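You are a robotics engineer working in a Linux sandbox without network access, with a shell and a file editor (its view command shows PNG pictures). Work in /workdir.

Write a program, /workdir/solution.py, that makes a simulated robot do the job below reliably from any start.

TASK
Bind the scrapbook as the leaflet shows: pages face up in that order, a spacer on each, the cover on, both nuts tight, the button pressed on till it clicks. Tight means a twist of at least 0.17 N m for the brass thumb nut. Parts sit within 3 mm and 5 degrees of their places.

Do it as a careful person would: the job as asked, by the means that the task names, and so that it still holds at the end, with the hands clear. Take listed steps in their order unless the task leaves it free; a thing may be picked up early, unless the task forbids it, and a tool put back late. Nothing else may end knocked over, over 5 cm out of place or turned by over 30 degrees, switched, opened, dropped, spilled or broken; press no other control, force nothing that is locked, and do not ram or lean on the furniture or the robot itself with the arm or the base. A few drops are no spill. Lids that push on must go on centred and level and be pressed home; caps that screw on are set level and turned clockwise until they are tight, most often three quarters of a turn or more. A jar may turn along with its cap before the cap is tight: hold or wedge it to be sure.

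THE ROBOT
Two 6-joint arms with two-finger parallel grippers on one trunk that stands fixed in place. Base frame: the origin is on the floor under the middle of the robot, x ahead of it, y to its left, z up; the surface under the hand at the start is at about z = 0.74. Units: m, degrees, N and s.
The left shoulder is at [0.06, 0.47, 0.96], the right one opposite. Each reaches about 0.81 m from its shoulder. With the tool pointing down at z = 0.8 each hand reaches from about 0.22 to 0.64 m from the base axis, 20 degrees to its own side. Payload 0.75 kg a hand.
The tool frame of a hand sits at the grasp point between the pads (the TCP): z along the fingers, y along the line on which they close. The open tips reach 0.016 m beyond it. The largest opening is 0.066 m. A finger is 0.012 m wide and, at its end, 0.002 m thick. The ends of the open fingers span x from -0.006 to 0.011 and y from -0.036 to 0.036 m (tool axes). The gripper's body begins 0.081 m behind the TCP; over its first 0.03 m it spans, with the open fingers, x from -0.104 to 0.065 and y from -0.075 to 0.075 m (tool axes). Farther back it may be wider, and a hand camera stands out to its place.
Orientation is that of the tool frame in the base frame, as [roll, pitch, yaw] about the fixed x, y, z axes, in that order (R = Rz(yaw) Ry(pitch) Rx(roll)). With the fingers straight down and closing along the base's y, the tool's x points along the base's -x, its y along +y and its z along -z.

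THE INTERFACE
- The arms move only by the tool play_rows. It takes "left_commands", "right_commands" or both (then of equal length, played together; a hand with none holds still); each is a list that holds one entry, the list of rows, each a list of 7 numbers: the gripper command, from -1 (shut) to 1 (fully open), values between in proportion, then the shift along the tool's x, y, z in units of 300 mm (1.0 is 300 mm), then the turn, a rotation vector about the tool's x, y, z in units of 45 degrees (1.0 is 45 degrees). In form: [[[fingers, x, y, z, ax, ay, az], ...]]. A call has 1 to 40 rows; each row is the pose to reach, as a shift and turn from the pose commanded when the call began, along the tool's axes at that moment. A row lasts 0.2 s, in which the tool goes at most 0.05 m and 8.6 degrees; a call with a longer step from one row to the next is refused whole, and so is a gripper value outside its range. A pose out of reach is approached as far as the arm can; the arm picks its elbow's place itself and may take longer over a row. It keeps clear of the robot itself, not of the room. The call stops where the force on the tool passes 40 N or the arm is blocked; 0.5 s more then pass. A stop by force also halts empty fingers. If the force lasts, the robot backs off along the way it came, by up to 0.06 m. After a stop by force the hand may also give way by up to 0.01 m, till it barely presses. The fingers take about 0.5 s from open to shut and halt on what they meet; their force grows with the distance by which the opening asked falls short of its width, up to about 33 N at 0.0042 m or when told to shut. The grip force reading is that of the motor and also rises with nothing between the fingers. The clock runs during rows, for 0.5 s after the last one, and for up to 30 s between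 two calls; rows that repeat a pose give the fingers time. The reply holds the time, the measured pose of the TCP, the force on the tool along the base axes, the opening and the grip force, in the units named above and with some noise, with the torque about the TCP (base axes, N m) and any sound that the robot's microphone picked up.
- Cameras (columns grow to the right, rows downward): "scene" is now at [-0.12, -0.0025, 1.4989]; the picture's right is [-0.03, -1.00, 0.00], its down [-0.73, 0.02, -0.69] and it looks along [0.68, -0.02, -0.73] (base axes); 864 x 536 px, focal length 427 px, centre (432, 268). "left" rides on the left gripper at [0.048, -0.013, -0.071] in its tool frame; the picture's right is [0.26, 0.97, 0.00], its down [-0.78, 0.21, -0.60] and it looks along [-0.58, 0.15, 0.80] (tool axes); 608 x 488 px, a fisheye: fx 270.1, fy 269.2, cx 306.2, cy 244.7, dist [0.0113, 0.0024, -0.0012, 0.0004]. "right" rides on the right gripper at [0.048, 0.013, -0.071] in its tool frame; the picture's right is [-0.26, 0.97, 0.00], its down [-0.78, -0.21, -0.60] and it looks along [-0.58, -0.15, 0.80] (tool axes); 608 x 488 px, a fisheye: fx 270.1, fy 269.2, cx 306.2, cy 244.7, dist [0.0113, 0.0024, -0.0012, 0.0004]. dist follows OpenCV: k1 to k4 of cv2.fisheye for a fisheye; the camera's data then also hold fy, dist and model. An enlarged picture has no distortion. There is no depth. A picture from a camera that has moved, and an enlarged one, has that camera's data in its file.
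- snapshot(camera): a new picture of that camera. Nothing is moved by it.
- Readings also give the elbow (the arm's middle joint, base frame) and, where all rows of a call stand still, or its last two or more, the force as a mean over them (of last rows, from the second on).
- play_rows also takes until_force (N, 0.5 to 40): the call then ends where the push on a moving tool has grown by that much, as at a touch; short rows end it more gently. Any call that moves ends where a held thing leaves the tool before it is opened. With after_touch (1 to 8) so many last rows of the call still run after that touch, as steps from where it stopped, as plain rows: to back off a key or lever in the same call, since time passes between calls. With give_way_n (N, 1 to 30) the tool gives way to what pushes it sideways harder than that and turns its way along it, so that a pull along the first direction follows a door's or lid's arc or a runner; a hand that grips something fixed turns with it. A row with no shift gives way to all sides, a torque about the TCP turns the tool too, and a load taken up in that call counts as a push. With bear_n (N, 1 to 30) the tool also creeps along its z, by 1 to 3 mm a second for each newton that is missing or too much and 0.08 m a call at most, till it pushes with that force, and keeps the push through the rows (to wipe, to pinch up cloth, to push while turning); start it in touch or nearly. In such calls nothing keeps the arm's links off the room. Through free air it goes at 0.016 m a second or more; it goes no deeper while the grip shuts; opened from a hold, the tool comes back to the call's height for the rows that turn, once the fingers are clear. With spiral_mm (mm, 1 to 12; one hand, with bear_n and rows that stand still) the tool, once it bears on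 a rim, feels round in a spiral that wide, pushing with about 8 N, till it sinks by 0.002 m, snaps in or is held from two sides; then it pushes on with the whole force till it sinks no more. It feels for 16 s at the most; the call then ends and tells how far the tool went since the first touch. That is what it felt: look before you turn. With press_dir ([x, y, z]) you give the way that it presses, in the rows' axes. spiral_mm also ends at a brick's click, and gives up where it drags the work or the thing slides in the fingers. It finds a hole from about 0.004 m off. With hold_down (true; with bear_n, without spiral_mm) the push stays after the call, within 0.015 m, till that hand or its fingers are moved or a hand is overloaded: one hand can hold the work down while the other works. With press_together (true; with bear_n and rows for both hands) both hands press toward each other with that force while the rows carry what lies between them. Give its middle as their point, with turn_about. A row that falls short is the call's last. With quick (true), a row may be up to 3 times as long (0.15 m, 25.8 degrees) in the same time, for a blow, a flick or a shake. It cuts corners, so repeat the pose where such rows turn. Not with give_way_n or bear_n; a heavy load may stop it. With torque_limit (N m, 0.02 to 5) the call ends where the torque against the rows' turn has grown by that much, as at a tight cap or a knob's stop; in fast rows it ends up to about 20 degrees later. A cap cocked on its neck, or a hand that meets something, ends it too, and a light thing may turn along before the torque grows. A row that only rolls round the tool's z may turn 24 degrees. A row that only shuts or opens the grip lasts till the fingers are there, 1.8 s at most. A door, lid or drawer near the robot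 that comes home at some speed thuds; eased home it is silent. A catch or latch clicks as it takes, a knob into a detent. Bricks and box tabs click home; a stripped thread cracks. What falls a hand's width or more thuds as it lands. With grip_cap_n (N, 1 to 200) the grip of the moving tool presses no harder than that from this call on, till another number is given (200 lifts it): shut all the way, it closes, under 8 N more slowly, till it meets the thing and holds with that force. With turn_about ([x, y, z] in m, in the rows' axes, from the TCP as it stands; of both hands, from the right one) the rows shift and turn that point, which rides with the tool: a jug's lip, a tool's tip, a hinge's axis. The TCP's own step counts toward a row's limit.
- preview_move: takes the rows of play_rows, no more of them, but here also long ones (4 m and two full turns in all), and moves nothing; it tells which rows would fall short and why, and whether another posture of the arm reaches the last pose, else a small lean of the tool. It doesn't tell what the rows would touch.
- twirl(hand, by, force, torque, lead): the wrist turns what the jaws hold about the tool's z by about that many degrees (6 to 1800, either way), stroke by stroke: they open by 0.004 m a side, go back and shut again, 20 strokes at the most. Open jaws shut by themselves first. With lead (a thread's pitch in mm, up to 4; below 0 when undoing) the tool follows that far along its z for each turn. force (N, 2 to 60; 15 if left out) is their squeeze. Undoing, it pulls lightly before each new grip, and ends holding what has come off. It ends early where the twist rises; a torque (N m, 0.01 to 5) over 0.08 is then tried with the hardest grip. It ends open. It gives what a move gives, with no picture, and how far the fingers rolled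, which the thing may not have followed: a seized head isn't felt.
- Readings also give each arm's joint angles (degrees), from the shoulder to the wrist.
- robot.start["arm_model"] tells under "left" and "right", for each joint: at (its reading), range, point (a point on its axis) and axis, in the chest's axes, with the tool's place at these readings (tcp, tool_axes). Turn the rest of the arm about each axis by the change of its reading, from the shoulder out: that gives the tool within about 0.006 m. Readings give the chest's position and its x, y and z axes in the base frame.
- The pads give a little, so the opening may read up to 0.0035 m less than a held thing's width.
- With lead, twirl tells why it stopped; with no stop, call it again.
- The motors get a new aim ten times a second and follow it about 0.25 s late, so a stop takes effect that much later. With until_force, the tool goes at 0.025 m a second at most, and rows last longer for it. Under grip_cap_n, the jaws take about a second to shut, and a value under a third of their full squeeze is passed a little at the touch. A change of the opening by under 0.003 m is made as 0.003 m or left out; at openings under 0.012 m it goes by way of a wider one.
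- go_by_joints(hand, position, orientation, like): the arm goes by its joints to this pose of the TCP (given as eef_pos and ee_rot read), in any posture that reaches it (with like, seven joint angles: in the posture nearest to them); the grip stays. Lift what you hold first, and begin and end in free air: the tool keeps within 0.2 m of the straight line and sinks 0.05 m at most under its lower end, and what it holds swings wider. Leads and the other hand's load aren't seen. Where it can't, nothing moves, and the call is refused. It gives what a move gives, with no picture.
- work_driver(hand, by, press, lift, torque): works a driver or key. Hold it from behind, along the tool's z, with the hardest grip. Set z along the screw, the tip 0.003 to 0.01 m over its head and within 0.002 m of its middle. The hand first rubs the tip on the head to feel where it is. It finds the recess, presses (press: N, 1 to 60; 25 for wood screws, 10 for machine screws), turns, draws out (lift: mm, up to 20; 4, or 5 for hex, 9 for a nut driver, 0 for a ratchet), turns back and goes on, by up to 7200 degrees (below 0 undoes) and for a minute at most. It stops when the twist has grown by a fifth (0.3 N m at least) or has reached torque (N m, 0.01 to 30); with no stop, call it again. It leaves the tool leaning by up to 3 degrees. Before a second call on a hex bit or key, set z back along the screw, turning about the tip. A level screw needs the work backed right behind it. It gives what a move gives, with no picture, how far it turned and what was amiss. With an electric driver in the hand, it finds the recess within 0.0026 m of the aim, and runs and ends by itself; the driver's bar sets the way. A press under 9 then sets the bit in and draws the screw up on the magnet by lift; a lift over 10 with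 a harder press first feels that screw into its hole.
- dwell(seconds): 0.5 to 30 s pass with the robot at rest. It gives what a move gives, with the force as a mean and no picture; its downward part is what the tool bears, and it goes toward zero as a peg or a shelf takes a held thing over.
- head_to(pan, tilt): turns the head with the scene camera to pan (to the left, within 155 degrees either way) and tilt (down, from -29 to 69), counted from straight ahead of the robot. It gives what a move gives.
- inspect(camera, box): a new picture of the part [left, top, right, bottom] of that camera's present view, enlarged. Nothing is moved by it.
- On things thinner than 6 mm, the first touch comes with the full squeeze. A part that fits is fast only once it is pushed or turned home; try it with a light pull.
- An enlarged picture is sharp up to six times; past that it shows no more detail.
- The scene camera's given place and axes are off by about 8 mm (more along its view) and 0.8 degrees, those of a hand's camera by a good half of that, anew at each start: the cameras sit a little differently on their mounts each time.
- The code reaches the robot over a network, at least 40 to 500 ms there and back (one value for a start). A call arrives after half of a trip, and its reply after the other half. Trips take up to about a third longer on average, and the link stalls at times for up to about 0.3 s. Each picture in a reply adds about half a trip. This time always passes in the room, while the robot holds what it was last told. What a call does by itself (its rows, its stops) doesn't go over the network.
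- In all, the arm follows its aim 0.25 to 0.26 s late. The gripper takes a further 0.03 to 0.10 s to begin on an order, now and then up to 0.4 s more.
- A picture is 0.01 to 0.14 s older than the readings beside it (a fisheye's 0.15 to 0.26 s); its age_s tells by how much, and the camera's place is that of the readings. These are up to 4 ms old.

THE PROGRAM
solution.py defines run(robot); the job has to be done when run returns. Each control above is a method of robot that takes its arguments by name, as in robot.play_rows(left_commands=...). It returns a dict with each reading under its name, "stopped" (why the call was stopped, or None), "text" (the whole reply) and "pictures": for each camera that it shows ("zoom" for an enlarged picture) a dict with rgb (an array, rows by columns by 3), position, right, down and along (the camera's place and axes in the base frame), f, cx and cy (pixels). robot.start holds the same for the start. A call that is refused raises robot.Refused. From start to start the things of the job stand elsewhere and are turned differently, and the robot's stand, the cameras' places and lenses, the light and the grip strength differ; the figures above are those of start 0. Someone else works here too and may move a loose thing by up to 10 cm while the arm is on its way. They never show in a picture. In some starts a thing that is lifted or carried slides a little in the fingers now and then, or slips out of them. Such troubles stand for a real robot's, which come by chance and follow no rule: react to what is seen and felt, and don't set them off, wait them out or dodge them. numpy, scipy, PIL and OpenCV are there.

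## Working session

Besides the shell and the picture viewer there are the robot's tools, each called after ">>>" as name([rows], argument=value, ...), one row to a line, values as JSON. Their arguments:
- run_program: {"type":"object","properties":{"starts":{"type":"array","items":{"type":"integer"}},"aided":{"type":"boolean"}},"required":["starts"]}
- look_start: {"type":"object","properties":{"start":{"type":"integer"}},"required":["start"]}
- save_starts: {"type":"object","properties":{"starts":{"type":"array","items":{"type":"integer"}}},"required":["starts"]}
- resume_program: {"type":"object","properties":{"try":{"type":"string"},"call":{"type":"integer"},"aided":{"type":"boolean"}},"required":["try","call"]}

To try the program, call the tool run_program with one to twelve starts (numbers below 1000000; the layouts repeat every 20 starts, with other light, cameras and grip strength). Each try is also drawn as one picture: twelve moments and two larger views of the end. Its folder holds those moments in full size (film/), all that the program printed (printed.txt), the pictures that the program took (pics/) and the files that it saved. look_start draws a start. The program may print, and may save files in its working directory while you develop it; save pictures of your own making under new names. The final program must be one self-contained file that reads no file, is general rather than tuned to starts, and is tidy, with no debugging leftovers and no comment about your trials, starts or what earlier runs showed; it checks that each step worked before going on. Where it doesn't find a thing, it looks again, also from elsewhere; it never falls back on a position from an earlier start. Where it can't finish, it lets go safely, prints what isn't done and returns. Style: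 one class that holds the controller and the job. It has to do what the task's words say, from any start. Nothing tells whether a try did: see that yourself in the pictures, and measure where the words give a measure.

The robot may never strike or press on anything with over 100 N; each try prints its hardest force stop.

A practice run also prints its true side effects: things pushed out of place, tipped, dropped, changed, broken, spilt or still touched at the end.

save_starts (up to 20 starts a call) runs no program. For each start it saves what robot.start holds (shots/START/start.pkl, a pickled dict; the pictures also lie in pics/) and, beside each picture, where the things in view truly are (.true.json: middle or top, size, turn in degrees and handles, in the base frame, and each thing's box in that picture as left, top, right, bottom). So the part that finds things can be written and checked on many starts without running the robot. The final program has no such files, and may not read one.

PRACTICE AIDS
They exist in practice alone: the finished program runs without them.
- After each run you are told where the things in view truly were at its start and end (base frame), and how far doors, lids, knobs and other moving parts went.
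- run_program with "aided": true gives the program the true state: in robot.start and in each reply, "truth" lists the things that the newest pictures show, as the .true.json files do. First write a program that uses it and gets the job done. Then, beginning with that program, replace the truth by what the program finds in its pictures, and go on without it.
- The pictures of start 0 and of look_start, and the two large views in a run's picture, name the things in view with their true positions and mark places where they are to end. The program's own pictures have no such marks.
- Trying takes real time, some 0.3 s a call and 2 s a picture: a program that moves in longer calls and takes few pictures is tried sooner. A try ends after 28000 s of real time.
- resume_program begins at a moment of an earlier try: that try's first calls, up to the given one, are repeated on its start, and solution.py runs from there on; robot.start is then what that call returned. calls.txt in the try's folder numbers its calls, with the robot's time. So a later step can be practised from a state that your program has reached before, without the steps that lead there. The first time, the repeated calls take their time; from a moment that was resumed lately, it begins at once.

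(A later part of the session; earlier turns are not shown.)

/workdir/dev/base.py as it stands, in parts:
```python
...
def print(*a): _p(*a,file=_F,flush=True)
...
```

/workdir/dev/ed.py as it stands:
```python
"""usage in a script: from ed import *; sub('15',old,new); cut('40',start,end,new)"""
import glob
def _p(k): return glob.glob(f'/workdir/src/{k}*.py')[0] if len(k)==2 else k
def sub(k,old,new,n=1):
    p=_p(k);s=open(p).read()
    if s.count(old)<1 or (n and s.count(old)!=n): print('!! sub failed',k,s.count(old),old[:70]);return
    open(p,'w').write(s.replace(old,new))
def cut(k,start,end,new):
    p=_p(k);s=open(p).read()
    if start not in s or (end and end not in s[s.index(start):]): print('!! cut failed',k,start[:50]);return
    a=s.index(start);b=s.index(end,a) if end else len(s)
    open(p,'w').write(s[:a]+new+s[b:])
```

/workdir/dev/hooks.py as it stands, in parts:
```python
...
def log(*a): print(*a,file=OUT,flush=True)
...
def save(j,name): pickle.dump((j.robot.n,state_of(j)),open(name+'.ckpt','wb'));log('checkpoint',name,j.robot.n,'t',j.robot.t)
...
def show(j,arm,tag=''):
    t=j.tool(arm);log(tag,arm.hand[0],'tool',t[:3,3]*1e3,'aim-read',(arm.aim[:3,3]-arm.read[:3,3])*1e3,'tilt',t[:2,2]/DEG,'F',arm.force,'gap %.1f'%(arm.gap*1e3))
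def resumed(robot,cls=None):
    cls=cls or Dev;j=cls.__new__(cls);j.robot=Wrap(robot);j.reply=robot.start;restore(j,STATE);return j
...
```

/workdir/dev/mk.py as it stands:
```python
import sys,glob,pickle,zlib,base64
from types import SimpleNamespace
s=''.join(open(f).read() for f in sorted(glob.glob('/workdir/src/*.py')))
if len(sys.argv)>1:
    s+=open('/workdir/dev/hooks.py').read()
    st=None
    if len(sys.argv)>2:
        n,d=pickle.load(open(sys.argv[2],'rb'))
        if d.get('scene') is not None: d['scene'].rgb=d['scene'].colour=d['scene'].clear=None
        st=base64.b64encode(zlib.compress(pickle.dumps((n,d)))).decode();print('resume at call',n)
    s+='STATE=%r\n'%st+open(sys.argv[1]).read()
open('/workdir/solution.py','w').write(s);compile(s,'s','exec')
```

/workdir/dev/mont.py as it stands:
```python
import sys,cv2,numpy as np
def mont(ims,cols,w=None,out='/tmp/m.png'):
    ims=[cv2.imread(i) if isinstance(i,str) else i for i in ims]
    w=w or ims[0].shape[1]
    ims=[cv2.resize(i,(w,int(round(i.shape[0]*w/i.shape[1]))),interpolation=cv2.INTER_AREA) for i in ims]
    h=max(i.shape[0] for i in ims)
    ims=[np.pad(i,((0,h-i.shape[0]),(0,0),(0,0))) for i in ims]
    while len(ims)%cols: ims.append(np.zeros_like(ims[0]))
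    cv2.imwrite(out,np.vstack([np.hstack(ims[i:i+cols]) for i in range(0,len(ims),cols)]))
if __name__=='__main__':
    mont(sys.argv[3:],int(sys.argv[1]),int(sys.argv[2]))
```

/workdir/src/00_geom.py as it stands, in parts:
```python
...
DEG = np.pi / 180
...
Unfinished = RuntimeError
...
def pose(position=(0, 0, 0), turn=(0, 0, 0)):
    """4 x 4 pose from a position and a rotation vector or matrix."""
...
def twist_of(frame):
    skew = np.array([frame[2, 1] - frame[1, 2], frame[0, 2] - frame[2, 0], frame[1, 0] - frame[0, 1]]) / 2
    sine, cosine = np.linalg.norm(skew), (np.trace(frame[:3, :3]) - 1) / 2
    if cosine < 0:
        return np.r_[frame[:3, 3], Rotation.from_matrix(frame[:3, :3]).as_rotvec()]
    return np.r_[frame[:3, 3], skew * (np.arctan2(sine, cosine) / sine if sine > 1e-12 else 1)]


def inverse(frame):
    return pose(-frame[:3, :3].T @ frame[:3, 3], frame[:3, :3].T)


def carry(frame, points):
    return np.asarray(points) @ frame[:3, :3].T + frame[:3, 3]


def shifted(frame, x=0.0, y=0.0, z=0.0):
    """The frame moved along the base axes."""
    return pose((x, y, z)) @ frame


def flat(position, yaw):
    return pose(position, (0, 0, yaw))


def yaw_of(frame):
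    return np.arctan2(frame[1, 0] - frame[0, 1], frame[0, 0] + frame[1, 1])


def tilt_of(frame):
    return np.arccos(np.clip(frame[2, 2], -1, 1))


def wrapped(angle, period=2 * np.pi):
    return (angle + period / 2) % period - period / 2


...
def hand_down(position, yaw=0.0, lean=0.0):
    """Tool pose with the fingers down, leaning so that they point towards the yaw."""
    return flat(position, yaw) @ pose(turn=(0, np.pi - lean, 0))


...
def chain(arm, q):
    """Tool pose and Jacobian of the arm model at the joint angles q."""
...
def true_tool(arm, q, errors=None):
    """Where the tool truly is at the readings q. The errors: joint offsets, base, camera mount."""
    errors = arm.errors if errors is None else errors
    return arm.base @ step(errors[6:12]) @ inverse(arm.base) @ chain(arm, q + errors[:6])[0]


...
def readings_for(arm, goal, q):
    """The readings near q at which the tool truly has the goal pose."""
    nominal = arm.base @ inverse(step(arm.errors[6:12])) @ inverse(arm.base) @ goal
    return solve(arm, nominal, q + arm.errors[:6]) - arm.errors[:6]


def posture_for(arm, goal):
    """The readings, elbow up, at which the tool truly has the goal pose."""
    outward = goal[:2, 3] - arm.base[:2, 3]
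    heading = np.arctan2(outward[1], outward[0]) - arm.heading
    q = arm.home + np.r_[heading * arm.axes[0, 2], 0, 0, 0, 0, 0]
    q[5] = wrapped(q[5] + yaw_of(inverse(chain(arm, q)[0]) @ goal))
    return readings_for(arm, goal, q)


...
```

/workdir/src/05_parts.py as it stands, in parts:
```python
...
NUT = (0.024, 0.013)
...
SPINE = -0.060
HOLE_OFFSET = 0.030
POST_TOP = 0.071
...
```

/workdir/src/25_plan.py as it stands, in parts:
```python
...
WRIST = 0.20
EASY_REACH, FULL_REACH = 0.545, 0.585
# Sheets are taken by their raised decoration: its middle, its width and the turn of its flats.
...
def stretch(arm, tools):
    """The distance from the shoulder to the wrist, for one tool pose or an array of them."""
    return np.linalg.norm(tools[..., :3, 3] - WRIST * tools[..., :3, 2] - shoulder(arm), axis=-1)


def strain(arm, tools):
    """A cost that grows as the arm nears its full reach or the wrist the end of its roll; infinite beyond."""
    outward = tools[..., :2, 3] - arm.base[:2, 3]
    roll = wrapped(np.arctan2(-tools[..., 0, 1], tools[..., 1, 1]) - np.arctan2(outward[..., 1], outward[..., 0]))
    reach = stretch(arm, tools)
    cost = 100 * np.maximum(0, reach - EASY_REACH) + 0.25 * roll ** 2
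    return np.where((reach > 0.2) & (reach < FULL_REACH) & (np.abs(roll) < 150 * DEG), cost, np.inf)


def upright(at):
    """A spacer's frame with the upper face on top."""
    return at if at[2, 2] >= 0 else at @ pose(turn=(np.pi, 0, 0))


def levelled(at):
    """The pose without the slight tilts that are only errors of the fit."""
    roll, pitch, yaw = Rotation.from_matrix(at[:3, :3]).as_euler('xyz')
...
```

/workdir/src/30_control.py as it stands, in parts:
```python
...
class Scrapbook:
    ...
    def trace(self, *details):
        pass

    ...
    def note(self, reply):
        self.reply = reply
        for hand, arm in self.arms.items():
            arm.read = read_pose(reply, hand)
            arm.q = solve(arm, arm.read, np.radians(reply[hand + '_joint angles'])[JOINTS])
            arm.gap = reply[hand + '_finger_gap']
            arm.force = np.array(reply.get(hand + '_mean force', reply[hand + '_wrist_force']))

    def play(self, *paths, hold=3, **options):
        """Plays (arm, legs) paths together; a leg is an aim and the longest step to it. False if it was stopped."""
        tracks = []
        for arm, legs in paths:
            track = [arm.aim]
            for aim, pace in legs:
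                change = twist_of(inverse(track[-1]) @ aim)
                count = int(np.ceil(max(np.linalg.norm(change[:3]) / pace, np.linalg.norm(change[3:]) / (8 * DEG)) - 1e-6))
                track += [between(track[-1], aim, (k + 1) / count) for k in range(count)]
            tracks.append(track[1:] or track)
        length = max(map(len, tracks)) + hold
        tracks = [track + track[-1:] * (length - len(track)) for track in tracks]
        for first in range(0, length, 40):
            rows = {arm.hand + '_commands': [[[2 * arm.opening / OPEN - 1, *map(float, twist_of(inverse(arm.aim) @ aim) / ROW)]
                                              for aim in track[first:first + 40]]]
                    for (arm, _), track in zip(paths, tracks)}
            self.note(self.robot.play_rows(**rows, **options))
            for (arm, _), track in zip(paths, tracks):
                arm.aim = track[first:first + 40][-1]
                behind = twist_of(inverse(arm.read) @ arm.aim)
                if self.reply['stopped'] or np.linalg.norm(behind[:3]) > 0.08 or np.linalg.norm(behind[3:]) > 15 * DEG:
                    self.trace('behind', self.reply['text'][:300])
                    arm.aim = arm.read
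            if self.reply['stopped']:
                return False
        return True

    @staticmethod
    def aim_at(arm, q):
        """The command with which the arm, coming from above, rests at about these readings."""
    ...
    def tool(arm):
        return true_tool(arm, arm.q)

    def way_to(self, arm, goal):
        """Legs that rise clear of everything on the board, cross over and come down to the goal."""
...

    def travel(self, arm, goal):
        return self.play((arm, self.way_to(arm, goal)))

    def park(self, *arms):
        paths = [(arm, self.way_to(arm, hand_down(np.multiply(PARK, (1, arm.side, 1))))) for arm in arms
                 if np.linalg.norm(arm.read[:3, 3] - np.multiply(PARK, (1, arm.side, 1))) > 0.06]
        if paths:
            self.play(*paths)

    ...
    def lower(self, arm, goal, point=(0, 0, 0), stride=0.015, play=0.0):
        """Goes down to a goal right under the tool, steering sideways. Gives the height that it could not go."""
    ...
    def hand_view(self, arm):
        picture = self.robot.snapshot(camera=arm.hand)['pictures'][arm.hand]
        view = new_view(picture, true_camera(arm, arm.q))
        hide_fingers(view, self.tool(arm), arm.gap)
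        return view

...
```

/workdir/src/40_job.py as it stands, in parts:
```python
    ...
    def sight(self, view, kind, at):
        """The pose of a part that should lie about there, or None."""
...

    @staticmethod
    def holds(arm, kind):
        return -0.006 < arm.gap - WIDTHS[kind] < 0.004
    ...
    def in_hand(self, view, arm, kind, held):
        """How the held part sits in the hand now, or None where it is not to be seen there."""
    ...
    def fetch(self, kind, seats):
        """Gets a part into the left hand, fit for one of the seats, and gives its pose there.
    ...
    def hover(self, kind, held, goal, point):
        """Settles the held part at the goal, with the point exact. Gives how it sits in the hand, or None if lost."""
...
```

```bash
cd /workdir && cat runs/024_start43/out.txt | grep -v "at tips\|shut\|settled\|held" | cut -c1-125
```

```text
354   choose yellow [inf inf 1.9]
359   sight yellow sh 0.99 n 160 at [506.5 -46.4 761.4] d [ 0.3  0.  -0.8] [-0.1  0.1 -0.2]
363   lowered r miss [0.5 0.7 0.6] [ 0.1 -0.4  0.2]  F [ 1. -0.  2.] gap 47.8 D 535
376   choose yellow [inf 1.1 0.1]
378   behind t: 608.9
left_eef_pos: [0.3378, 0.2092, 0.9712]
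left_ee_rot: [174.6, -9.1, -42.2]
left_wrist_force: [-4.2, 2.9, -0.4]
left_moment: [0.01, 0.01, -0.01]
left_finger_gap: 0.0658
left_grip_force: 0.1
left_joint angles: [40.2, 0.8, 0.0, 106.9, 6.4, 63.4, 175.1]
left_elbow: [0.109, 0.4289, 1.2589]
left ha
379   behind t: 609.7
left_eef_pos: [0.3375, 0.2084, 0.9711]
left_ee_rot: [174.3, -9.1, -41.8]
left_wrist_force: [-3.8, 2.7, -0.2]
left_moment: [0.17, 0.1, -0.03]
left_finger_gap: 0.0658
left_grip_force: 0.0
left_joint angles: [40.2, 0.9, 0.0, 106.9, 6.7, 63.4, 175.4]
left_elbow: [0.109, 0.4289, 1.2589]
left han
380   behind t: 612.6
left_eef_pos: [0.3792, -0.0956, 0.7884]
left_ee_rot: [-170.9, -10.8, -97.2]
left_wrist_force: [-6.5, 11.3, 1.6]
left_moment: [-0.1, 0.05, 0.01]
left_finger_gap: 0.0658
left_grip_force: 0.1
left_joint angles: [60.9, 69.7, 0.0, 25.3, -1.0, 70.9, 144.7]
left_elbow: [0.207, 0.206, 1.0079]
left 
381   behind t: 613.4
left_eef_pos: [0.3797, -0.0965, 0.7874]
left_ee_rot: [-171.2, -10.8, -96.2]
left_wrist_force: [-6.0, 11.4, 1.3]
left_moment: [-0.09, -0.14, -0.05]
left_finger_gap: 0.0658
left_grip_force: 0.0
left_joint angles: [60.9, 71.2, 0.0, 22.5, -1.0, 72.5, 145.7]
left_elbow: [0.2079, 0.2049, 0.9998]

382   behind t: 614.2
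left_eef_pos: [0.3786, -0.0945, 0.7754]
left_ee_rot: [-171.4, -10.5, -96.0]
left_wrist_force: [8.1, -11.9, 0.8]
left_moment: [0.19, 0.27, -0.07]
left_finger_gap: 0.066
left_grip_force: 0.0
left_joint angles: [60.9, 71.2, 0.0, 24.7, -1.1, 70.6, 145.8]
left_elbow: [0.2079, 0.2049, 0.9998]
lef
383   behind t: 615.0
left_eef_pos: [0.3776, -0.0935, 0.7722]
left_ee_rot: [-172.4, -10.9, -92.2]
left_wrist_force: [1.1, -2.7, -2.9]
left_moment: [-0.09, -0.09, -0.04]
left_finger_gap: 0.0658
left_grip_force: 0.0
left_joint angles: [60.9, 71.0, 0.0, 25.6, -0.9, 70.1, 149.5]
left_elbow: [0.2072, 0.205, 1.001]
le
384   behind t: 615.8
left_eef_pos: [0.3776, -0.0964, 0.7783]
left_ee_rot: [-172.1, -11.4, -92.5]
left_wrist_force: [-5.2, 8.7, 0.6]
left_moment: [-0.14, -0.15, -0.02]
left_finger_gap: 0.0658
left_grip_force: 0.0
left_joint angles: [61.0, 71.0, 0.0, 24.6, -0.9, 70.6, 149.4]
left_elbow: [0.2072, 0.205, 1.001]
lef
385   behind t: 616.6
left_eef_pos: [0.3756, -0.0961, 0.7732]
left_ee_rot: [-173.0, -11.7, -88.8]
left_wrist_force: [4.6, -8.2, -0.7]
left_moment: [0.04, 0.1, 0.01]
left_finger_gap: 0.0658
left_grip_force: 0.1
left_joint angles: [61.1, 71.1, 0.0, 25.4, -0.8, 70.0, 153.2]
left_elbow: [0.206, 0.205, 1.001]
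left ha
387   sight yellow sh 0.95 n 88 at [342.6 -43.  753.9] d [ 1.4 -0.5 -0.1] [ 0.3 -0.   0.2]
391   sight yellow sh 0.32 n 50 at [345.8 -44.9 753.7] d [ 3.3 -1.8 -0.2] [ 0.1 -0.6  3.1]
395 survey t 632 [430.5 137.8] 0.2 gr0 re0 bl1 ye1 pi1 co1 sp2 nu2 bu1 
395   choose yellow [inf 0.7 0.7]
399   sight yellow sh 0.93 n 112 at [344.7 -13.6 753.8] d [ 2.4  0.2 -3.2] [-0.   0.2  0. ]
402   sight yellow sh 0.93 n 132 at [344.7 -13.5 753.9] d [0.  0.1 0. ] [0.1 0.2 0.1]
406   lowered l miss [1.  0.2 0.1] [-0.7 -0.6  0.5]  F [-6.  8.  1.] gap 47.8 D 545
417   choose yellow [1.4 0.6 inf]
422   sight yellow sh 1.00 n 131 at [353.6 486.  761.7] d [-0.3 -1.9 -0.1] [-0.   0.  -0.2]
426   lowered l miss [-0.6 -0.  -0.1] [ 0.3  0.2 -0.2]  F [0. 1. 4.] gap 47.8 D 320
442   threaded l miss [0.2 0.  1.2] [-0.1 -0.  -0.1]  F [0. 0. 2.] gap 32.8 D 528
446   seated l miss [-0.1  0.7 -0.2] [-0.   0.1 -0.1]  F [ 1. -1.  2.] gap 32.8 D 525
450   sight yellow sh 0.94 n 144 at [489.3 139.  790.6] d [-1.   0.2  0.8] [ 0.4 -0.1 -0.2]
thread yellow True
checkpoint p6 450 t 722.2
450   choose spacer [inf inf 0.2 inf inf 0.7]
456   sight spacer sh 0.99 n 143 at [ 361.2 -126.6  754.6] d [ 0.  -0.  -0.4] [-2.6 -0.4 -0.1]
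461   lowered r miss [0.3 0.4 1. ] [0.3 0.1 0.1]  F [-0. -0.  2.] gap 33.6 D 474
472   choose spacer [inf inf 0.7 0.2 0.  0.3]
478   sight spacer sh 0.99 n 131 at [310.5  -2.  755. ] d [-0.5  0.7 -0. ] [ 0.5 -0.8  0.2]
482   lowered l miss [-0.2  1.3  0.6] [0.1 0.2 0.3]  F [ 0. -0.  3.] gap 33.8 D 543
499   threaded l miss [-0.   0.9  0.1] [ 0.4 -0.4  0. ]  F [ 1. -0.  2.] gap 18.8 D 525
503   seated l miss [ 0.6  0.3 -0.4] [ 0.3 -0.4 -0.1]  F [-2.  2.  3.] gap 18.8 D 522
507   sight spacer sh 0.88 n 98 at [489.3 198.8 794.9] d [-0.8 -0.   1.1] [ 0.2  0.5 -0.2]
thread spacer True
checkpoint p7 507 t 817.2
507   choose pink [0.6 0.  inf]
512   sight pink sh 0.99 n 154 at [359.2 310.5 761.7] d [-0.  -0.1  0.1] [-0.1 -0.   0.1]
516   lowered l miss [-0.1  0.4 -0.3] [ 0.1  0.  -0. ]  F [2. 0. 3.] gap 52.8 D 315
535   threaded l miss [-0.1  0.1  0.9] [-0.1  0.2 -0.1]  F [ 0. -1.  2.] gap 37.6 D 524
539   seated l miss [0.  0.3 0.1] [-0.1  0.2  0. ]  F [0. 0. 2.] gap 37.6 D 522
543   sight pink sh 0.93 n 140 at [490.6 138.8 801.1] d [ 0.3 -0.   0.3] [ 0.4  0.  -0.2]
thread pink True
checkpoint p8 543 t 869.1
543   choose spacer [inf inf 0.7]
550   sight spacer sh 0.96 n 108 at [ 385.5 -300.   754.3] d [-0.2  0.4  0.8] [ 0.9 -5.1 -0.9]
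553   sight spacer sh 0.94 n 136 at [ 385.4 -299.8  754.4] d [-0.1  0.2  0.1] [ 0.9 -2.1 -0.5]
557   lowered r miss [-0.2 -0.1 -0.2] [ 1.1 -2.1 -0.5]  F [0. 0. 3.] gap 33.8 D 361
568   choose spacer [0.2 0.  0.3]
574   sight spacer sh 0.99 n 111 at [310.5  -4.  755.3] d [-0.5 -1.4  0.3] [0.2 0.  0.2]
577   lowered l miss [ 0.9 -1.7 -0. ] [-0.8 -0.3  0.2]  F [-5.  8.  2.] gap 33.6 D 545
592   threaded l miss [ 0.4  0.1 -0.2] [ 0.3 -0.4  0. ]  F [ 1. -0.  3.] gap 18.8 D 525
595   seated l miss [ 0.   0.5 -0.2] [ 0.3 -0.4  0. ]  F [ 1. -0.  2.] gap 18.8 D 524
599   sight spacer sh 0.88 n 99 at [490.5 198.3 805.4] d [ 0.3 -0.5  0.6] [ 0.4 -0.1 -0.2]
thread spacer True
checkpoint p9 599 t 960.3
599   choose cover [inf inf 0.1]
605   sight cover sh 0.96 n 165 at [ 506.8 -215.5  760.7] d [ 0.9 -0.5 -2. ] [0.  0.2 0.1]
609   lowered r miss [1.6 0.5 1.5] [ 0.2 -0.7  0.2]  F [-5. -3.  3.] gap 65.8 D 545
619   choose cover [1.2 1.  0.3]
625   sight cover sh 0.93 n 172 at [360.1 -34.6 753.5] d [-1.  -2.1 -0.5] [ 0.1 -0.  -0.2]
628   sight cover sh 0.93 n 167 at [360.3 -34.4 753.9] d [0.2 0.2 0.4] [ 0. -0. -0.]
632   lowered l miss [ 0.8 -0.1  0.1] [-0.2 -0.2 -0.2]  F [-1.  2.  3.] gap 65.8 D 537
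645   threaded l miss [0.3 0.9 0.2] [0.2 0.2 0.1]  F [0. 0. 2.] gap 50.8 D 519
648   seated l miss [ 0.1  1.  -0. ] [0.2 0.1 0.1]  F [ 0. -1.  3.] gap 50.8 D 519
652   sight cover sh 0.92 n 174 at [488.9 139.  811.4] d [-1.4  0.2 -0.4] [ 0.6 -0.  -0.1]
thread cover True
checkpoint p10 652 t 1041.9
656 survey t 1046 [430.5 137.8] 0.2 gr0 re0 bl0 ye0 pi0 co0 sp0 nu2 bu1 
checkpoint stack 656 t 1045.8
```

```bash
cd /workdir && cat > /tmp/t.py <<'E'
exec(open('dev/lib.py').read())
n,st=pickle.load(open('runs/024_start43/stack.ckpt','rb'));j=Scrapbook.__new__(Scrapbook);vars(j).update(st)
rng=np.random.default_rng(0);print(j.left.limits/DEG,j.left.home/DEG)
for arm in j.arms.values():
  bad=0;N=0
  for i in range(3000):
    g=hand_down((rng.uniform(.28,.58),rng.uniform(-.15,.6)*arm.side,rng.uniform(.76,.92)),rng.uniform(-3.14,3.14),rng.choice([0,12,20,27,35])*DEG)
    if strain(arm,g)==np.inf: continue
    N+=1;q=posture_for(arm,g);e=twist_of(inverse(true_tool(arm,q))@g)
    if np.abs(e).max()>1e-3 or (q<arm.limits[:,0]+.03).any() or (q>arm.limits[:,1]-.03).any() or abs(q[3])>100*DEG:
        bad+=1
        if bad<7: print(g[:3,3],round(yaw_of(g@pose(turn=(0,np.pi,0)))/DEG),round(180-tilt_of(g)/DEG),q/DEG,np.abs(e).max().round(4),stretch(arm,g).round(3))
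  print(arm.hand,bad,N)
E
python3 /tmp/t.py
```

```text
[[-175.  175.]
 [-104.   70.]
 [   2.  178.]
 [-175.  175.]
 [-105.  126.]
 [-175.  175.]] [ 61.03  20.78  57.14   0.03 103.01  60.8 ]
[0.32 0.39 0.84] -68 12 [  8.49   0.18 137.42  17.52  37.45 287.24] 0.0 0.272
[0.41 0.57 0.84] -27 35 [-29.58  12.35 130.17  63.23  32.66 250.45] 0.0 0.306
[0.55 0.02 0.78] -76 35 [ 35.7   64.12  44.23  30.68  47.76 303.83] 0.0 0.58
[0.38 0.45 0.8 ] -50 27 [-10.09  14.56 136.69  60.52  27.01 246.3 ] 0.0 0.276
[0.44 0.46 0.92] -54 35 [-14.46   5.94 118.59  44.23  50.29 264.57] 0.0 0.357
[0.31 0.19 0.82] -96 20 [ 37.83  16.65 120.69  30.5   35.64 278.08] 0.0 0.348
left 207 1815
[ 0.43 -0.41  0.77] -1 35 [  13.12   21.96  136.99 -148.5    16.7   163.21] 0.0 0.277
[ 0.33 -0.39  0.77] -9 27 [  26.62   13.24  149.29 -108.95   17.4   143.55] 0.0 0.218
[ 0.38 -0.35  0.82] 30 35 [  14.87    7.56  144.08  121.32   11.61 -132.15] 0.0 0.244
[ 0.37 -0.52  0.81] 8 35 [ -16.64    9.01  147.87  121.08   18.16 -141.02] 0.0 0.225
[ 0.39 -0.45  0.76] -11 35 [  11.54   21.39  143.6  -144.67   23.13  167.38] 0.0 0.246
right 5 1814
```

```bash
cd /workdir && PYTHONPATH=dev python3 - <<'E'
from ed import *
sub('00',"    q[5] = wrapped(q[5] + yaw_of(inverse(chain(arm, q)[0]) @ goal))\n    return readings_for(arm, goal, q)\n","    q[5] += yaw_of(inverse(chain(arm, q)[0]) @ goal) * np.sign(arm.axes[5] @ arm.tool[:3, 2])\n    return wrapped(readings_for(arm, goal, q))\n")
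cut('25',"def strain(","def upright",'''def strain(arm, tools):
    """A cost that grows as the arm nears its full reach or the wrist the end of its roll.

    It is infinite beyond those, and where the hand would be in line with the forearm.
    """
    heading = np.arctan2(tools[..., 1, 3] - arm.base[1, 3], tools[..., 0, 3] - arm.base[0, 3])
    roll = wrapped(np.arctan2(-tools[..., 0, 1], tools[..., 1, 1]) - heading)
    reach = stretch(arm, tools)
    out = np.minimum(reach / ARM_LENGTH, 1)
    forearm = np.stack([out * np.cos(heading), out * np.sin(heading), -np.sqrt(1 - out ** 2)], axis=-1)
    bent = (forearm * tools[..., :3, 2]).sum(axis=-1) < np.cos(22 * DEG)
    cost = 100 * np.maximum(0, reach - EASY_REACH) + 0.25 * roll ** 2
    return np.where(bent & (reach > 0.22) & (reach < FULL_REACH) & (np.abs(roll) < 140 * DEG), cost, np.inf)


''')
sub('25',"EASY_REACH, FULL_REACH = 0.545, 0.585","EASY_REACH, FULL_REACH, ARM_LENGTH = 0.545, 0.585, 0.606")
cut('30',"            for (arm, _), track in zip(paths, tracks):\n                arm.aim = track","    @staticmethod\n    def aim_at",'''            for (arm, _), track in zip(paths, tracks):
                arm.aim = track[first:first + 40][-1]
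            behind = np.array([twist_of(inverse(arm.read) @ arm.aim) for arm, _ in paths])
            if self.reply['stopped'] or (np.linalg.norm(behind.reshape(-1, 2, 3), axis=2) > (0.08, 15 * DEG)).any():
                self.trace('behind', self.reply['text'][-250:].replace('\\n', ' '))
                for arm, _ in paths:
                    arm.aim = arm.read
                return False
        return True

''')
cut('30',"    def travel(","    def park(",'''    def travel(self, arm, goal, hold=3):
        if not any(self.play((arm, self.way_to(arm, goal)), hold=hold) for _ in range(3)):
            raise Unfinished(f'the {arm.hand} hand is held up on its way')

''')
import re
p='src/40_job.py';s=open(p).read()
s=re.sub(r"self\.play\(\(arm, self\.way_to\(arm, (.*)\)\)(, hold=0)?\)\n",r"self.travel(arm, \1\2)\n",s);open(p,'w').write(s)
E
grep -n "self.travel" src/40_job.py; python3 /tmp/t.py | tail -14
cat > dev/e10.py <<'E'
def rep(j,tag):
    t=j.reply['text'];log(tag,[l for l in t.split('\n') if not l.startswith(('right_','left_el','chest','head','left_j','left_e'))]);show(j,j.left)
def run(robot):
    j=resumed(robot);arm=j.left
    post=j.book@pose((SPINE,-HOLE_OFFSET,j.stack+NUT[1]))
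    seats=[post@flat((0,0,0),a*DEG) for a in range(0,360,15)]
    held=j.fetch('nut',seats);log('held',held[:3,3]*1e3);save(j,'nutheld')
    seat=min(seats,key=lambda s:strain(arm,s@inverse(held)));tips=POST_TOP-j.stack;pt=(0,0,-NUT[1])
    held=j.hover('nut',held,shifted(seat,z=tips+.01),pt);log('held',held[:3,3]*1e3)
    j.held=held;j.seat=seat;save(j,'nuthover')
    for z in (.002,-.001,-.003,-.005):
        g=shifted(seat,z=tips+z)@inverse(held);s=j.lower(arm,g,carry(held,pt),stride=.005);j.trace('low',arm,g,carry(held,pt))
        j.in_hand(j.hand_view(arm),arm,'nut',held)
        if s>.001: break
    save(j,'nuton')
    for k in range(3):
        j.note(j.robot.twirl(hand='left',by=360,force=15,lead=1.0));rep(j,'twirl')
        v=j.hand_view(arm);j.sight(v,'nut',shifted(seat,z=tips-.004))
E
python3 dev/mk.py dev/e10.py runs/024_start43/stack.ckpt
```

```text
31:        self.travel(arm, shifted(at @ grasp.grip, z=0.065), hold=0)
103:        self.travel(arm, shifted(at @ inverse(held), z=0.065))
155:        self.travel(arm, shifted(tool, z=0.07), hold=0)
222:            self.travel(arm, self.book @ hand_down((x, y, POST_TOP + 0.045), np.pi / 2, lean * DEG))
242:        self.travel(arm, shifted(goal @ inverse(held), z=0.035))
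[[-175.  175.]
 [-104.   70.]
 [   2.  178.]
 [-175.  175.]
 [-105.  126.]
 [-175.  175.]] [ 61.03  20.78  57.14   0.03 103.01  60.8 ]
left 0 1496
right 0 1506
resume at call 656
```

>>> resume_program(try="024_start43", call=656)

```text
start 43: the program ran to its end; ended at 1198 s after 48 calls; force stops 0; side effects: album nut1 is still touched; picture: runs/025_start43/film.png
truly, at the start (base frame, m): green leaf page middle [0.56, 0.38, 0.763], turned -90.0 degrees; spacer strip middle [0.41, -0.12, 0.755], turned -88.0 degrees; red heart page middle [0.56, 0.21, 0.763], turned -90.0 degrees; spacer strip middle [0.41, -0.175, 0.755], turned -93.0 degrees; blue domino page middle [0.41, 0.38, 0.763], turned -90.0 degrees; spacer strip middle [0.41, -0.23, 0.755], turned -90.0 degrees; yellow house page middle [0.56, -0.15, 0.763], turned -90.0 degrees; spacer strip middle [0.433, -0.398, 0.755], turned 15.0 degrees; pink tile page middle [0.41, 0.21, 0.763], turned -90.0 degrees; spacer strip middle [0.352, -0.375, 0.755], turned -28.0 degrees; black front cover middle [0.56, -0.32, 0.763], turned -90.0 degrees; brass thumb nut middle [0.455, -0.022, 0.757], turned -143.0 degrees; brass thumb nut middle [0.395, -0.07, 0.757], turned -102.0 degrees; orange cover button middle [0.391, 0.102, 0.756], turned 16.0 degrees; glue book project board middle [0.485, 0.03, 0.749], turned -90.0 degrees; back cover with posts middle [0.545, 0.03, 0.788], turned -90.0 degrees
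truly, at the end (base frame, m): green leaf page middle [0.503, 0.138, 0.76], turned -91.0 degrees; spacer strip middle [0.505, 0.198, 0.762], turned -91.0 degrees; red heart page middle [0.503, 0.139, 0.771], turned -90.0 degrees; spacer strip middle [0.504, 0.199, 0.773], turned -90.0 degrees; blue domino page middle [0.505, 0.138, 0.782], turned -90.0 degrees; yellow house page middle [0.503, 0.139, 0.792], turned -90.0 degrees; spacer strip middle [0.504, 0.199, 0.805], turned 90.0 degrees; pink tile page middle [0.504, 0.139, 0.803], turned -90.0 degrees; spacer strip middle [0.504, 0.199, 0.783], turned 90.0 degrees; black front cover middle [0.506, 0.139, 0.814], turned -89.0 degrees; brass thumb nut middle [0.474, 0.199, 0.824], turned -160.0 degrees; brass thumb nut middle [0.356, 0.047, 0.757], turned -111.0 degrees; orange cover button middle [0.35, 0.211, 0.756], turned 19.0 degrees; back cover with posts middle [0.504, 0.139, 0.788], turned -91.0 degrees; glue book project board middle [0.444, 0.138, 0.749], turned -90.0 degrees
```

```bash
cd /workdir && cat runs/025_start43/out.txt | cut -c1-600
```

```text
656   choose nut [0.1 0.1 1.8 0.  0.  1. ]
660   sight nut sh 0.82 n 53 at [403.2  80.8 761.6] d [ 0.9  0.2 -2.3] [ 1.4  4.4 -0. ]
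663   sight nut sh 0.83 n 53 at [403.5  80.5 760.7] d [ 0.3 -0.2 -0.8] [-1.7  0.   0.1]
672   lowered l miss [ 0.2  1.9 -1.3] [-0.1  0.1 -0.3]  F [-4.  3. 16.] gap 38.2 D 539
held [ 1.2 -0.   7.3]
checkpoint nutheld 674 t 1068.9
676   held nut sh 0.76 n 29 at [458.6 200.  873.7] d [0.1 1.  0.4] [-1.  -2.9  0. ]
683   settled l miss [ 0.7  0.3 -0. ] [ 0.2 -0.5  0. ]  F [ 2. -1.  2.] gap 22.6 D 514
685   held nut sh 0.91 n 31 at [459.4 198.4 847.8] d [-0.2 -0.1  0.2] [-0.3 -0.1  0. ]
held [1.7 0.7 6.7]
checkpoint nuthover 685 t 1089.7
688   low l miss [0.5 0.6 1.5] [ 0.5 -0.4  0. ]  F [1. 0. 3.] gap 22.6 D 512
689   held nut sh 0.91 n 31 at [459.7 198.3 838.4] d [-0.  0.  0.] [-0.   0.1 -0. ]
691   low l miss [0.1 0.8 0.7] [ 0.6 -0.3  0. ]  F [ 1. -1.  2.] gap 22.6 D 512
692   held nut sh 0.91 n 31 at [460.1 198.1 836.1] d [-0. -0.  0.] [-0.   0.1 -0. ]
694   low l miss [ 0.6  0.3 -0.2] [ 0.5 -0.4  0. ]  F [-3.  2.  5.] gap 22.6 D 512
695   held nut sh 0.91 n 31 at [459.6 198.5 835. ] d [ 0.  0. -0.] [-0.1  0.   0. ]
697   low l miss [-0.9  0.7  2.1] [ 0.6 -0.2 -0.1]  F [-2.  1.  3.] gap 22.6 D 512
698   held nut sh 0.91 n 31 at [461.2 198.2 830.7] d [ 0.   0.  -0.1] [-0.1 -0.   0. ]
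checkpoint nuton 698 t 1099.1
  STOP 699 twirl the arm has no room for the strokes
twirl ['t: 1126.4', 'left_wrist_force: [2.6, -1.7, -0.3]', 'left_moment: [-0.07, 0.27, 0.04]', 'left_finger_gap: 0.0226', 'left_grip_force: 12.8', 'fingers rolled: 185.0', 'strokes: 5', 'stopped: the arm has no room for the strokes']
 l tool [458.1 198.7 836.5] aim-read [ 6.4  2.7 -7.8] tilt [-3.8  1.8] F [ 2.6 -1.7 -0.3] gap 22.6
700   sight nut sh 0.76 n 29 at [461. 197. 832.] d [ 0.8 -1.7 -1.8] [-1.  -2.8  0. ]
  STOP 701 twirl the grip shut on nothing
twirl ['t: 1195.3', 'left_wrist_force: [-1.1, -0.1, 1.8]', 'left_mean force: [-0.66, 0.13, 1.37]', 'left_moment: [-0.03, -0.12, 0.01]', 'left_finger_gap: 0.0', 'left_grip_force: 10.9', 'fingers rolled: 138.0', 'strokes: 5', 'stopped: the grip shut on nothing']
 l tool [461.7 192.8 847.9] aim-read [  2.9   8.6 -19.2] tilt [-3.3  1.9] F [-0.7  0.1  1.4] gap 0.0
702   sight nut sh 0.44 n 8 at [460.3 198.6 833.7] d [ 0.1 -0.2 -0.1] [0.2 1.6 0. ]
  STOP 703 twirl the jaws are shut, and hold nothing
twirl ['t: 1197.5', 'left_wrist_force: [-0.1, 0.3, 1.8]', 'left_mean force: [-0.85, 0.09, 1.81]', 'left_moment: [-0.05, -0.15, 0.01]', 'left_finger_gap: 0.0', 'left_grip_force: 10.9', 'fingers rolled: 0.0', 'strokes: 0', 'stopped: the jaws are shut, and hold nothing']
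 l tool [461.7 192.8 847.9] aim-read [  2.9   8.6 -19.2] tilt [-3.3  1.9] F [-0.8  0.1  1.8] gap 0.0
704   sight nut sh 0.50 n 9 at [460.2 198.6 833.7] d [ 0.1 -0.2 -0.2] [ 0.1  1.6 -0. ]
```

```bash
cd /workdir; ls; wc -l src/*; ls runs | tail -8; cat dev/mk.py dev/hooks.py
```

```text
dev
lay.py
m.py
pics
runs
shots
solution.py
src
start0
  157 src/00_geom.py
   43 src/05_parts.py
  189 src/10_edges.py
  236 src/15_find.py
   63 src/20_calib.py
  135 src/25_plan.py
  205 src/30_control.py
  281 src/40_job.py
 1309 total
018_start43
019_start43
020_start43
021_start43
022_start43
023_start43
024_start43
025_start43
import sys,glob,pickle,zlib,base64
from types import SimpleNamespace
s=''.join(open(f).read() for f in sorted(glob.glob('/workdir/src/*.py')))
if len(sys.argv)>1:
    s+=open('/workdir/dev/hooks.py').read()
    st=None
    if len(sys.argv)>2:
        n,d=pickle.load(open(sys.argv[2],'rb'))
        if d.get('scene') is not None: d['scene'].rgb=d['scene'].colour=d['scene'].clear=None
        st=base64.b64encode(zlib.compress(pickle.dumps((n,d)))).decode();print('resume at call',n)
    s+='STATE=%r\n'%st+open(sys.argv[1]).read()
open('/workdir/solution.py','w').write(s);compile(s,'s','exec')


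import pickle,base64,zlib,traceback,time
np.set_printoptions(precision=1,suppress=True,linewidth=200)
OUT=open('out.txt','w')
def log(*a): print(*a,file=OUT,flush=True)
class Wrap:
    def __init__(s,r): s.r=r;s.start=r.start;s.Refused=r.Refused;s.n=0;s.truth=r.start.get('truth');s.t=0
    def __getattr__(s,k):
        f=getattr(s.r,k)
        def g(**kw):
            rep=f(**kw);s.n+=1;s.t=rep.get('t',s.t)
            if rep.get('truth'): s.truth=rep['truth']
            if rep.get('stopped'): log('  STOP',s.n,k,rep['stopped'])
            return rep
        return g
def state_of(j): return {k:v for k,v in vars(j).items() if k not in('robot','reply')}
def save(j,name): pickle.dump((j.robot.n,state_of(j)),open(name+'.ckpt','wb'));log('checkpoint',name,j.robot.n,'t',j.robot.t)
def restore(j,text):
    n,st=pickle.loads(zlib.decompress(base64.b64decode(text)));vars(j).update(st);j.robot.n=n
    if j.scene is not None: j.scene.clear=np.ones((536,864),np.uint8)
def show(j,arm,tag=''):
    t=j.tool(arm);log(tag,arm.hand[0],'tool',t[:3,3]*1e3,'aim-read',(arm.aim[:3,3]-arm.read[:3,3])*1e3,'tilt',t[:2,2]/DEG,'F',arm.force,'gap %.1f'%(arm.gap*1e3))
def resumed(robot,cls=None):
    cls=cls or Dev;j=cls.__new__(cls);j.robot=Wrap(robot);j.reply=robot.start;restore(j,STATE);return j
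def drawn(view,items,scale=1):
    im=np.ascontiguousarray(view.rgb[...,::-1].astype(np.uint8));im[view.clear==0]=im[view.clear==0]*.75+np.array([40,0,0])
    for m,at in items:
        p,n=visible_edges(view,m,at)
        if len(p):
            for u in project(view,carry(at,p)): cv2.circle(im,tuple(np.rint(u*16).astype(int).tolist()),10,(255,255,0),-1,cv2.LINE_AA,4)
    return im
class Dev(Scrapbook):
    def trace(j,tag,*a):
        n=j.robot.n
        if tag=='survey':
            cv2.imwrite('d%03d_survey.jpg'%n,drawn(a[0],[(MODELS['board'],j.board)]+[(MODELS[k],at) for k,v in j.parts.items() for at in v]))
            log(n,'survey t %.0f'%j.robot.t,j.board[:2,3]*1e3,'%.1f'%(yaw_of(j.board)/DEG),''.join(k[:2]+str(len(v))+' ' for k,v in j.parts.items()))
        elif tag in('sight','held','posts'):
            view,kind,at,f=a;m=MODELS[kind] if isinstance(kind,str) else kind;name=kind if isinstance(kind,str) else ''
            cv2.imwrite('d%03d_%s%s.jpg'%(n,tag,name),drawn(view,[(m,f.at)]),[cv2.IMWRITE_JPEG_QUALITY,92])
            pickle.dump((dict(frame=view.frame,clear=view.clear,focal=view.focal,centre=view.centre,dist=view.dist),m,at),open('d%03d_%s%s.pkl'%(n,tag,name),'wb')) if KEEP else None
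            log(n,' ',tag,name,'sh %.2f n %d'%(f.share,f.count),'at',f.at[:3,3]*1e3,'d',(f.at[:3,3]-at[:3,3])*1e3,twist_of(pose(turn=f.at[:3,:3]@at[:3,:3].T))[3:]/DEG)
        elif isinstance(a[0],Record):
            arm=a[0];sh,tu=j.miss(arm,a[1],a[2] if len(a)>2 else (0,0,0))
            log(n,' ',tag,arm.hand[0],'miss',sh*1e3,tu/DEG,'' if tag not in('push','draw') else (arm.aim[:3,3]-arm.read[:3,3])*1e3,'F',arm.force.round(),'gap %.1f D %.0f'%(arm.gap*1e3,stretch(arm,j.tool(arm))*1e3))
        else: log(n,' ',tag,*a)
KEEP=False
```

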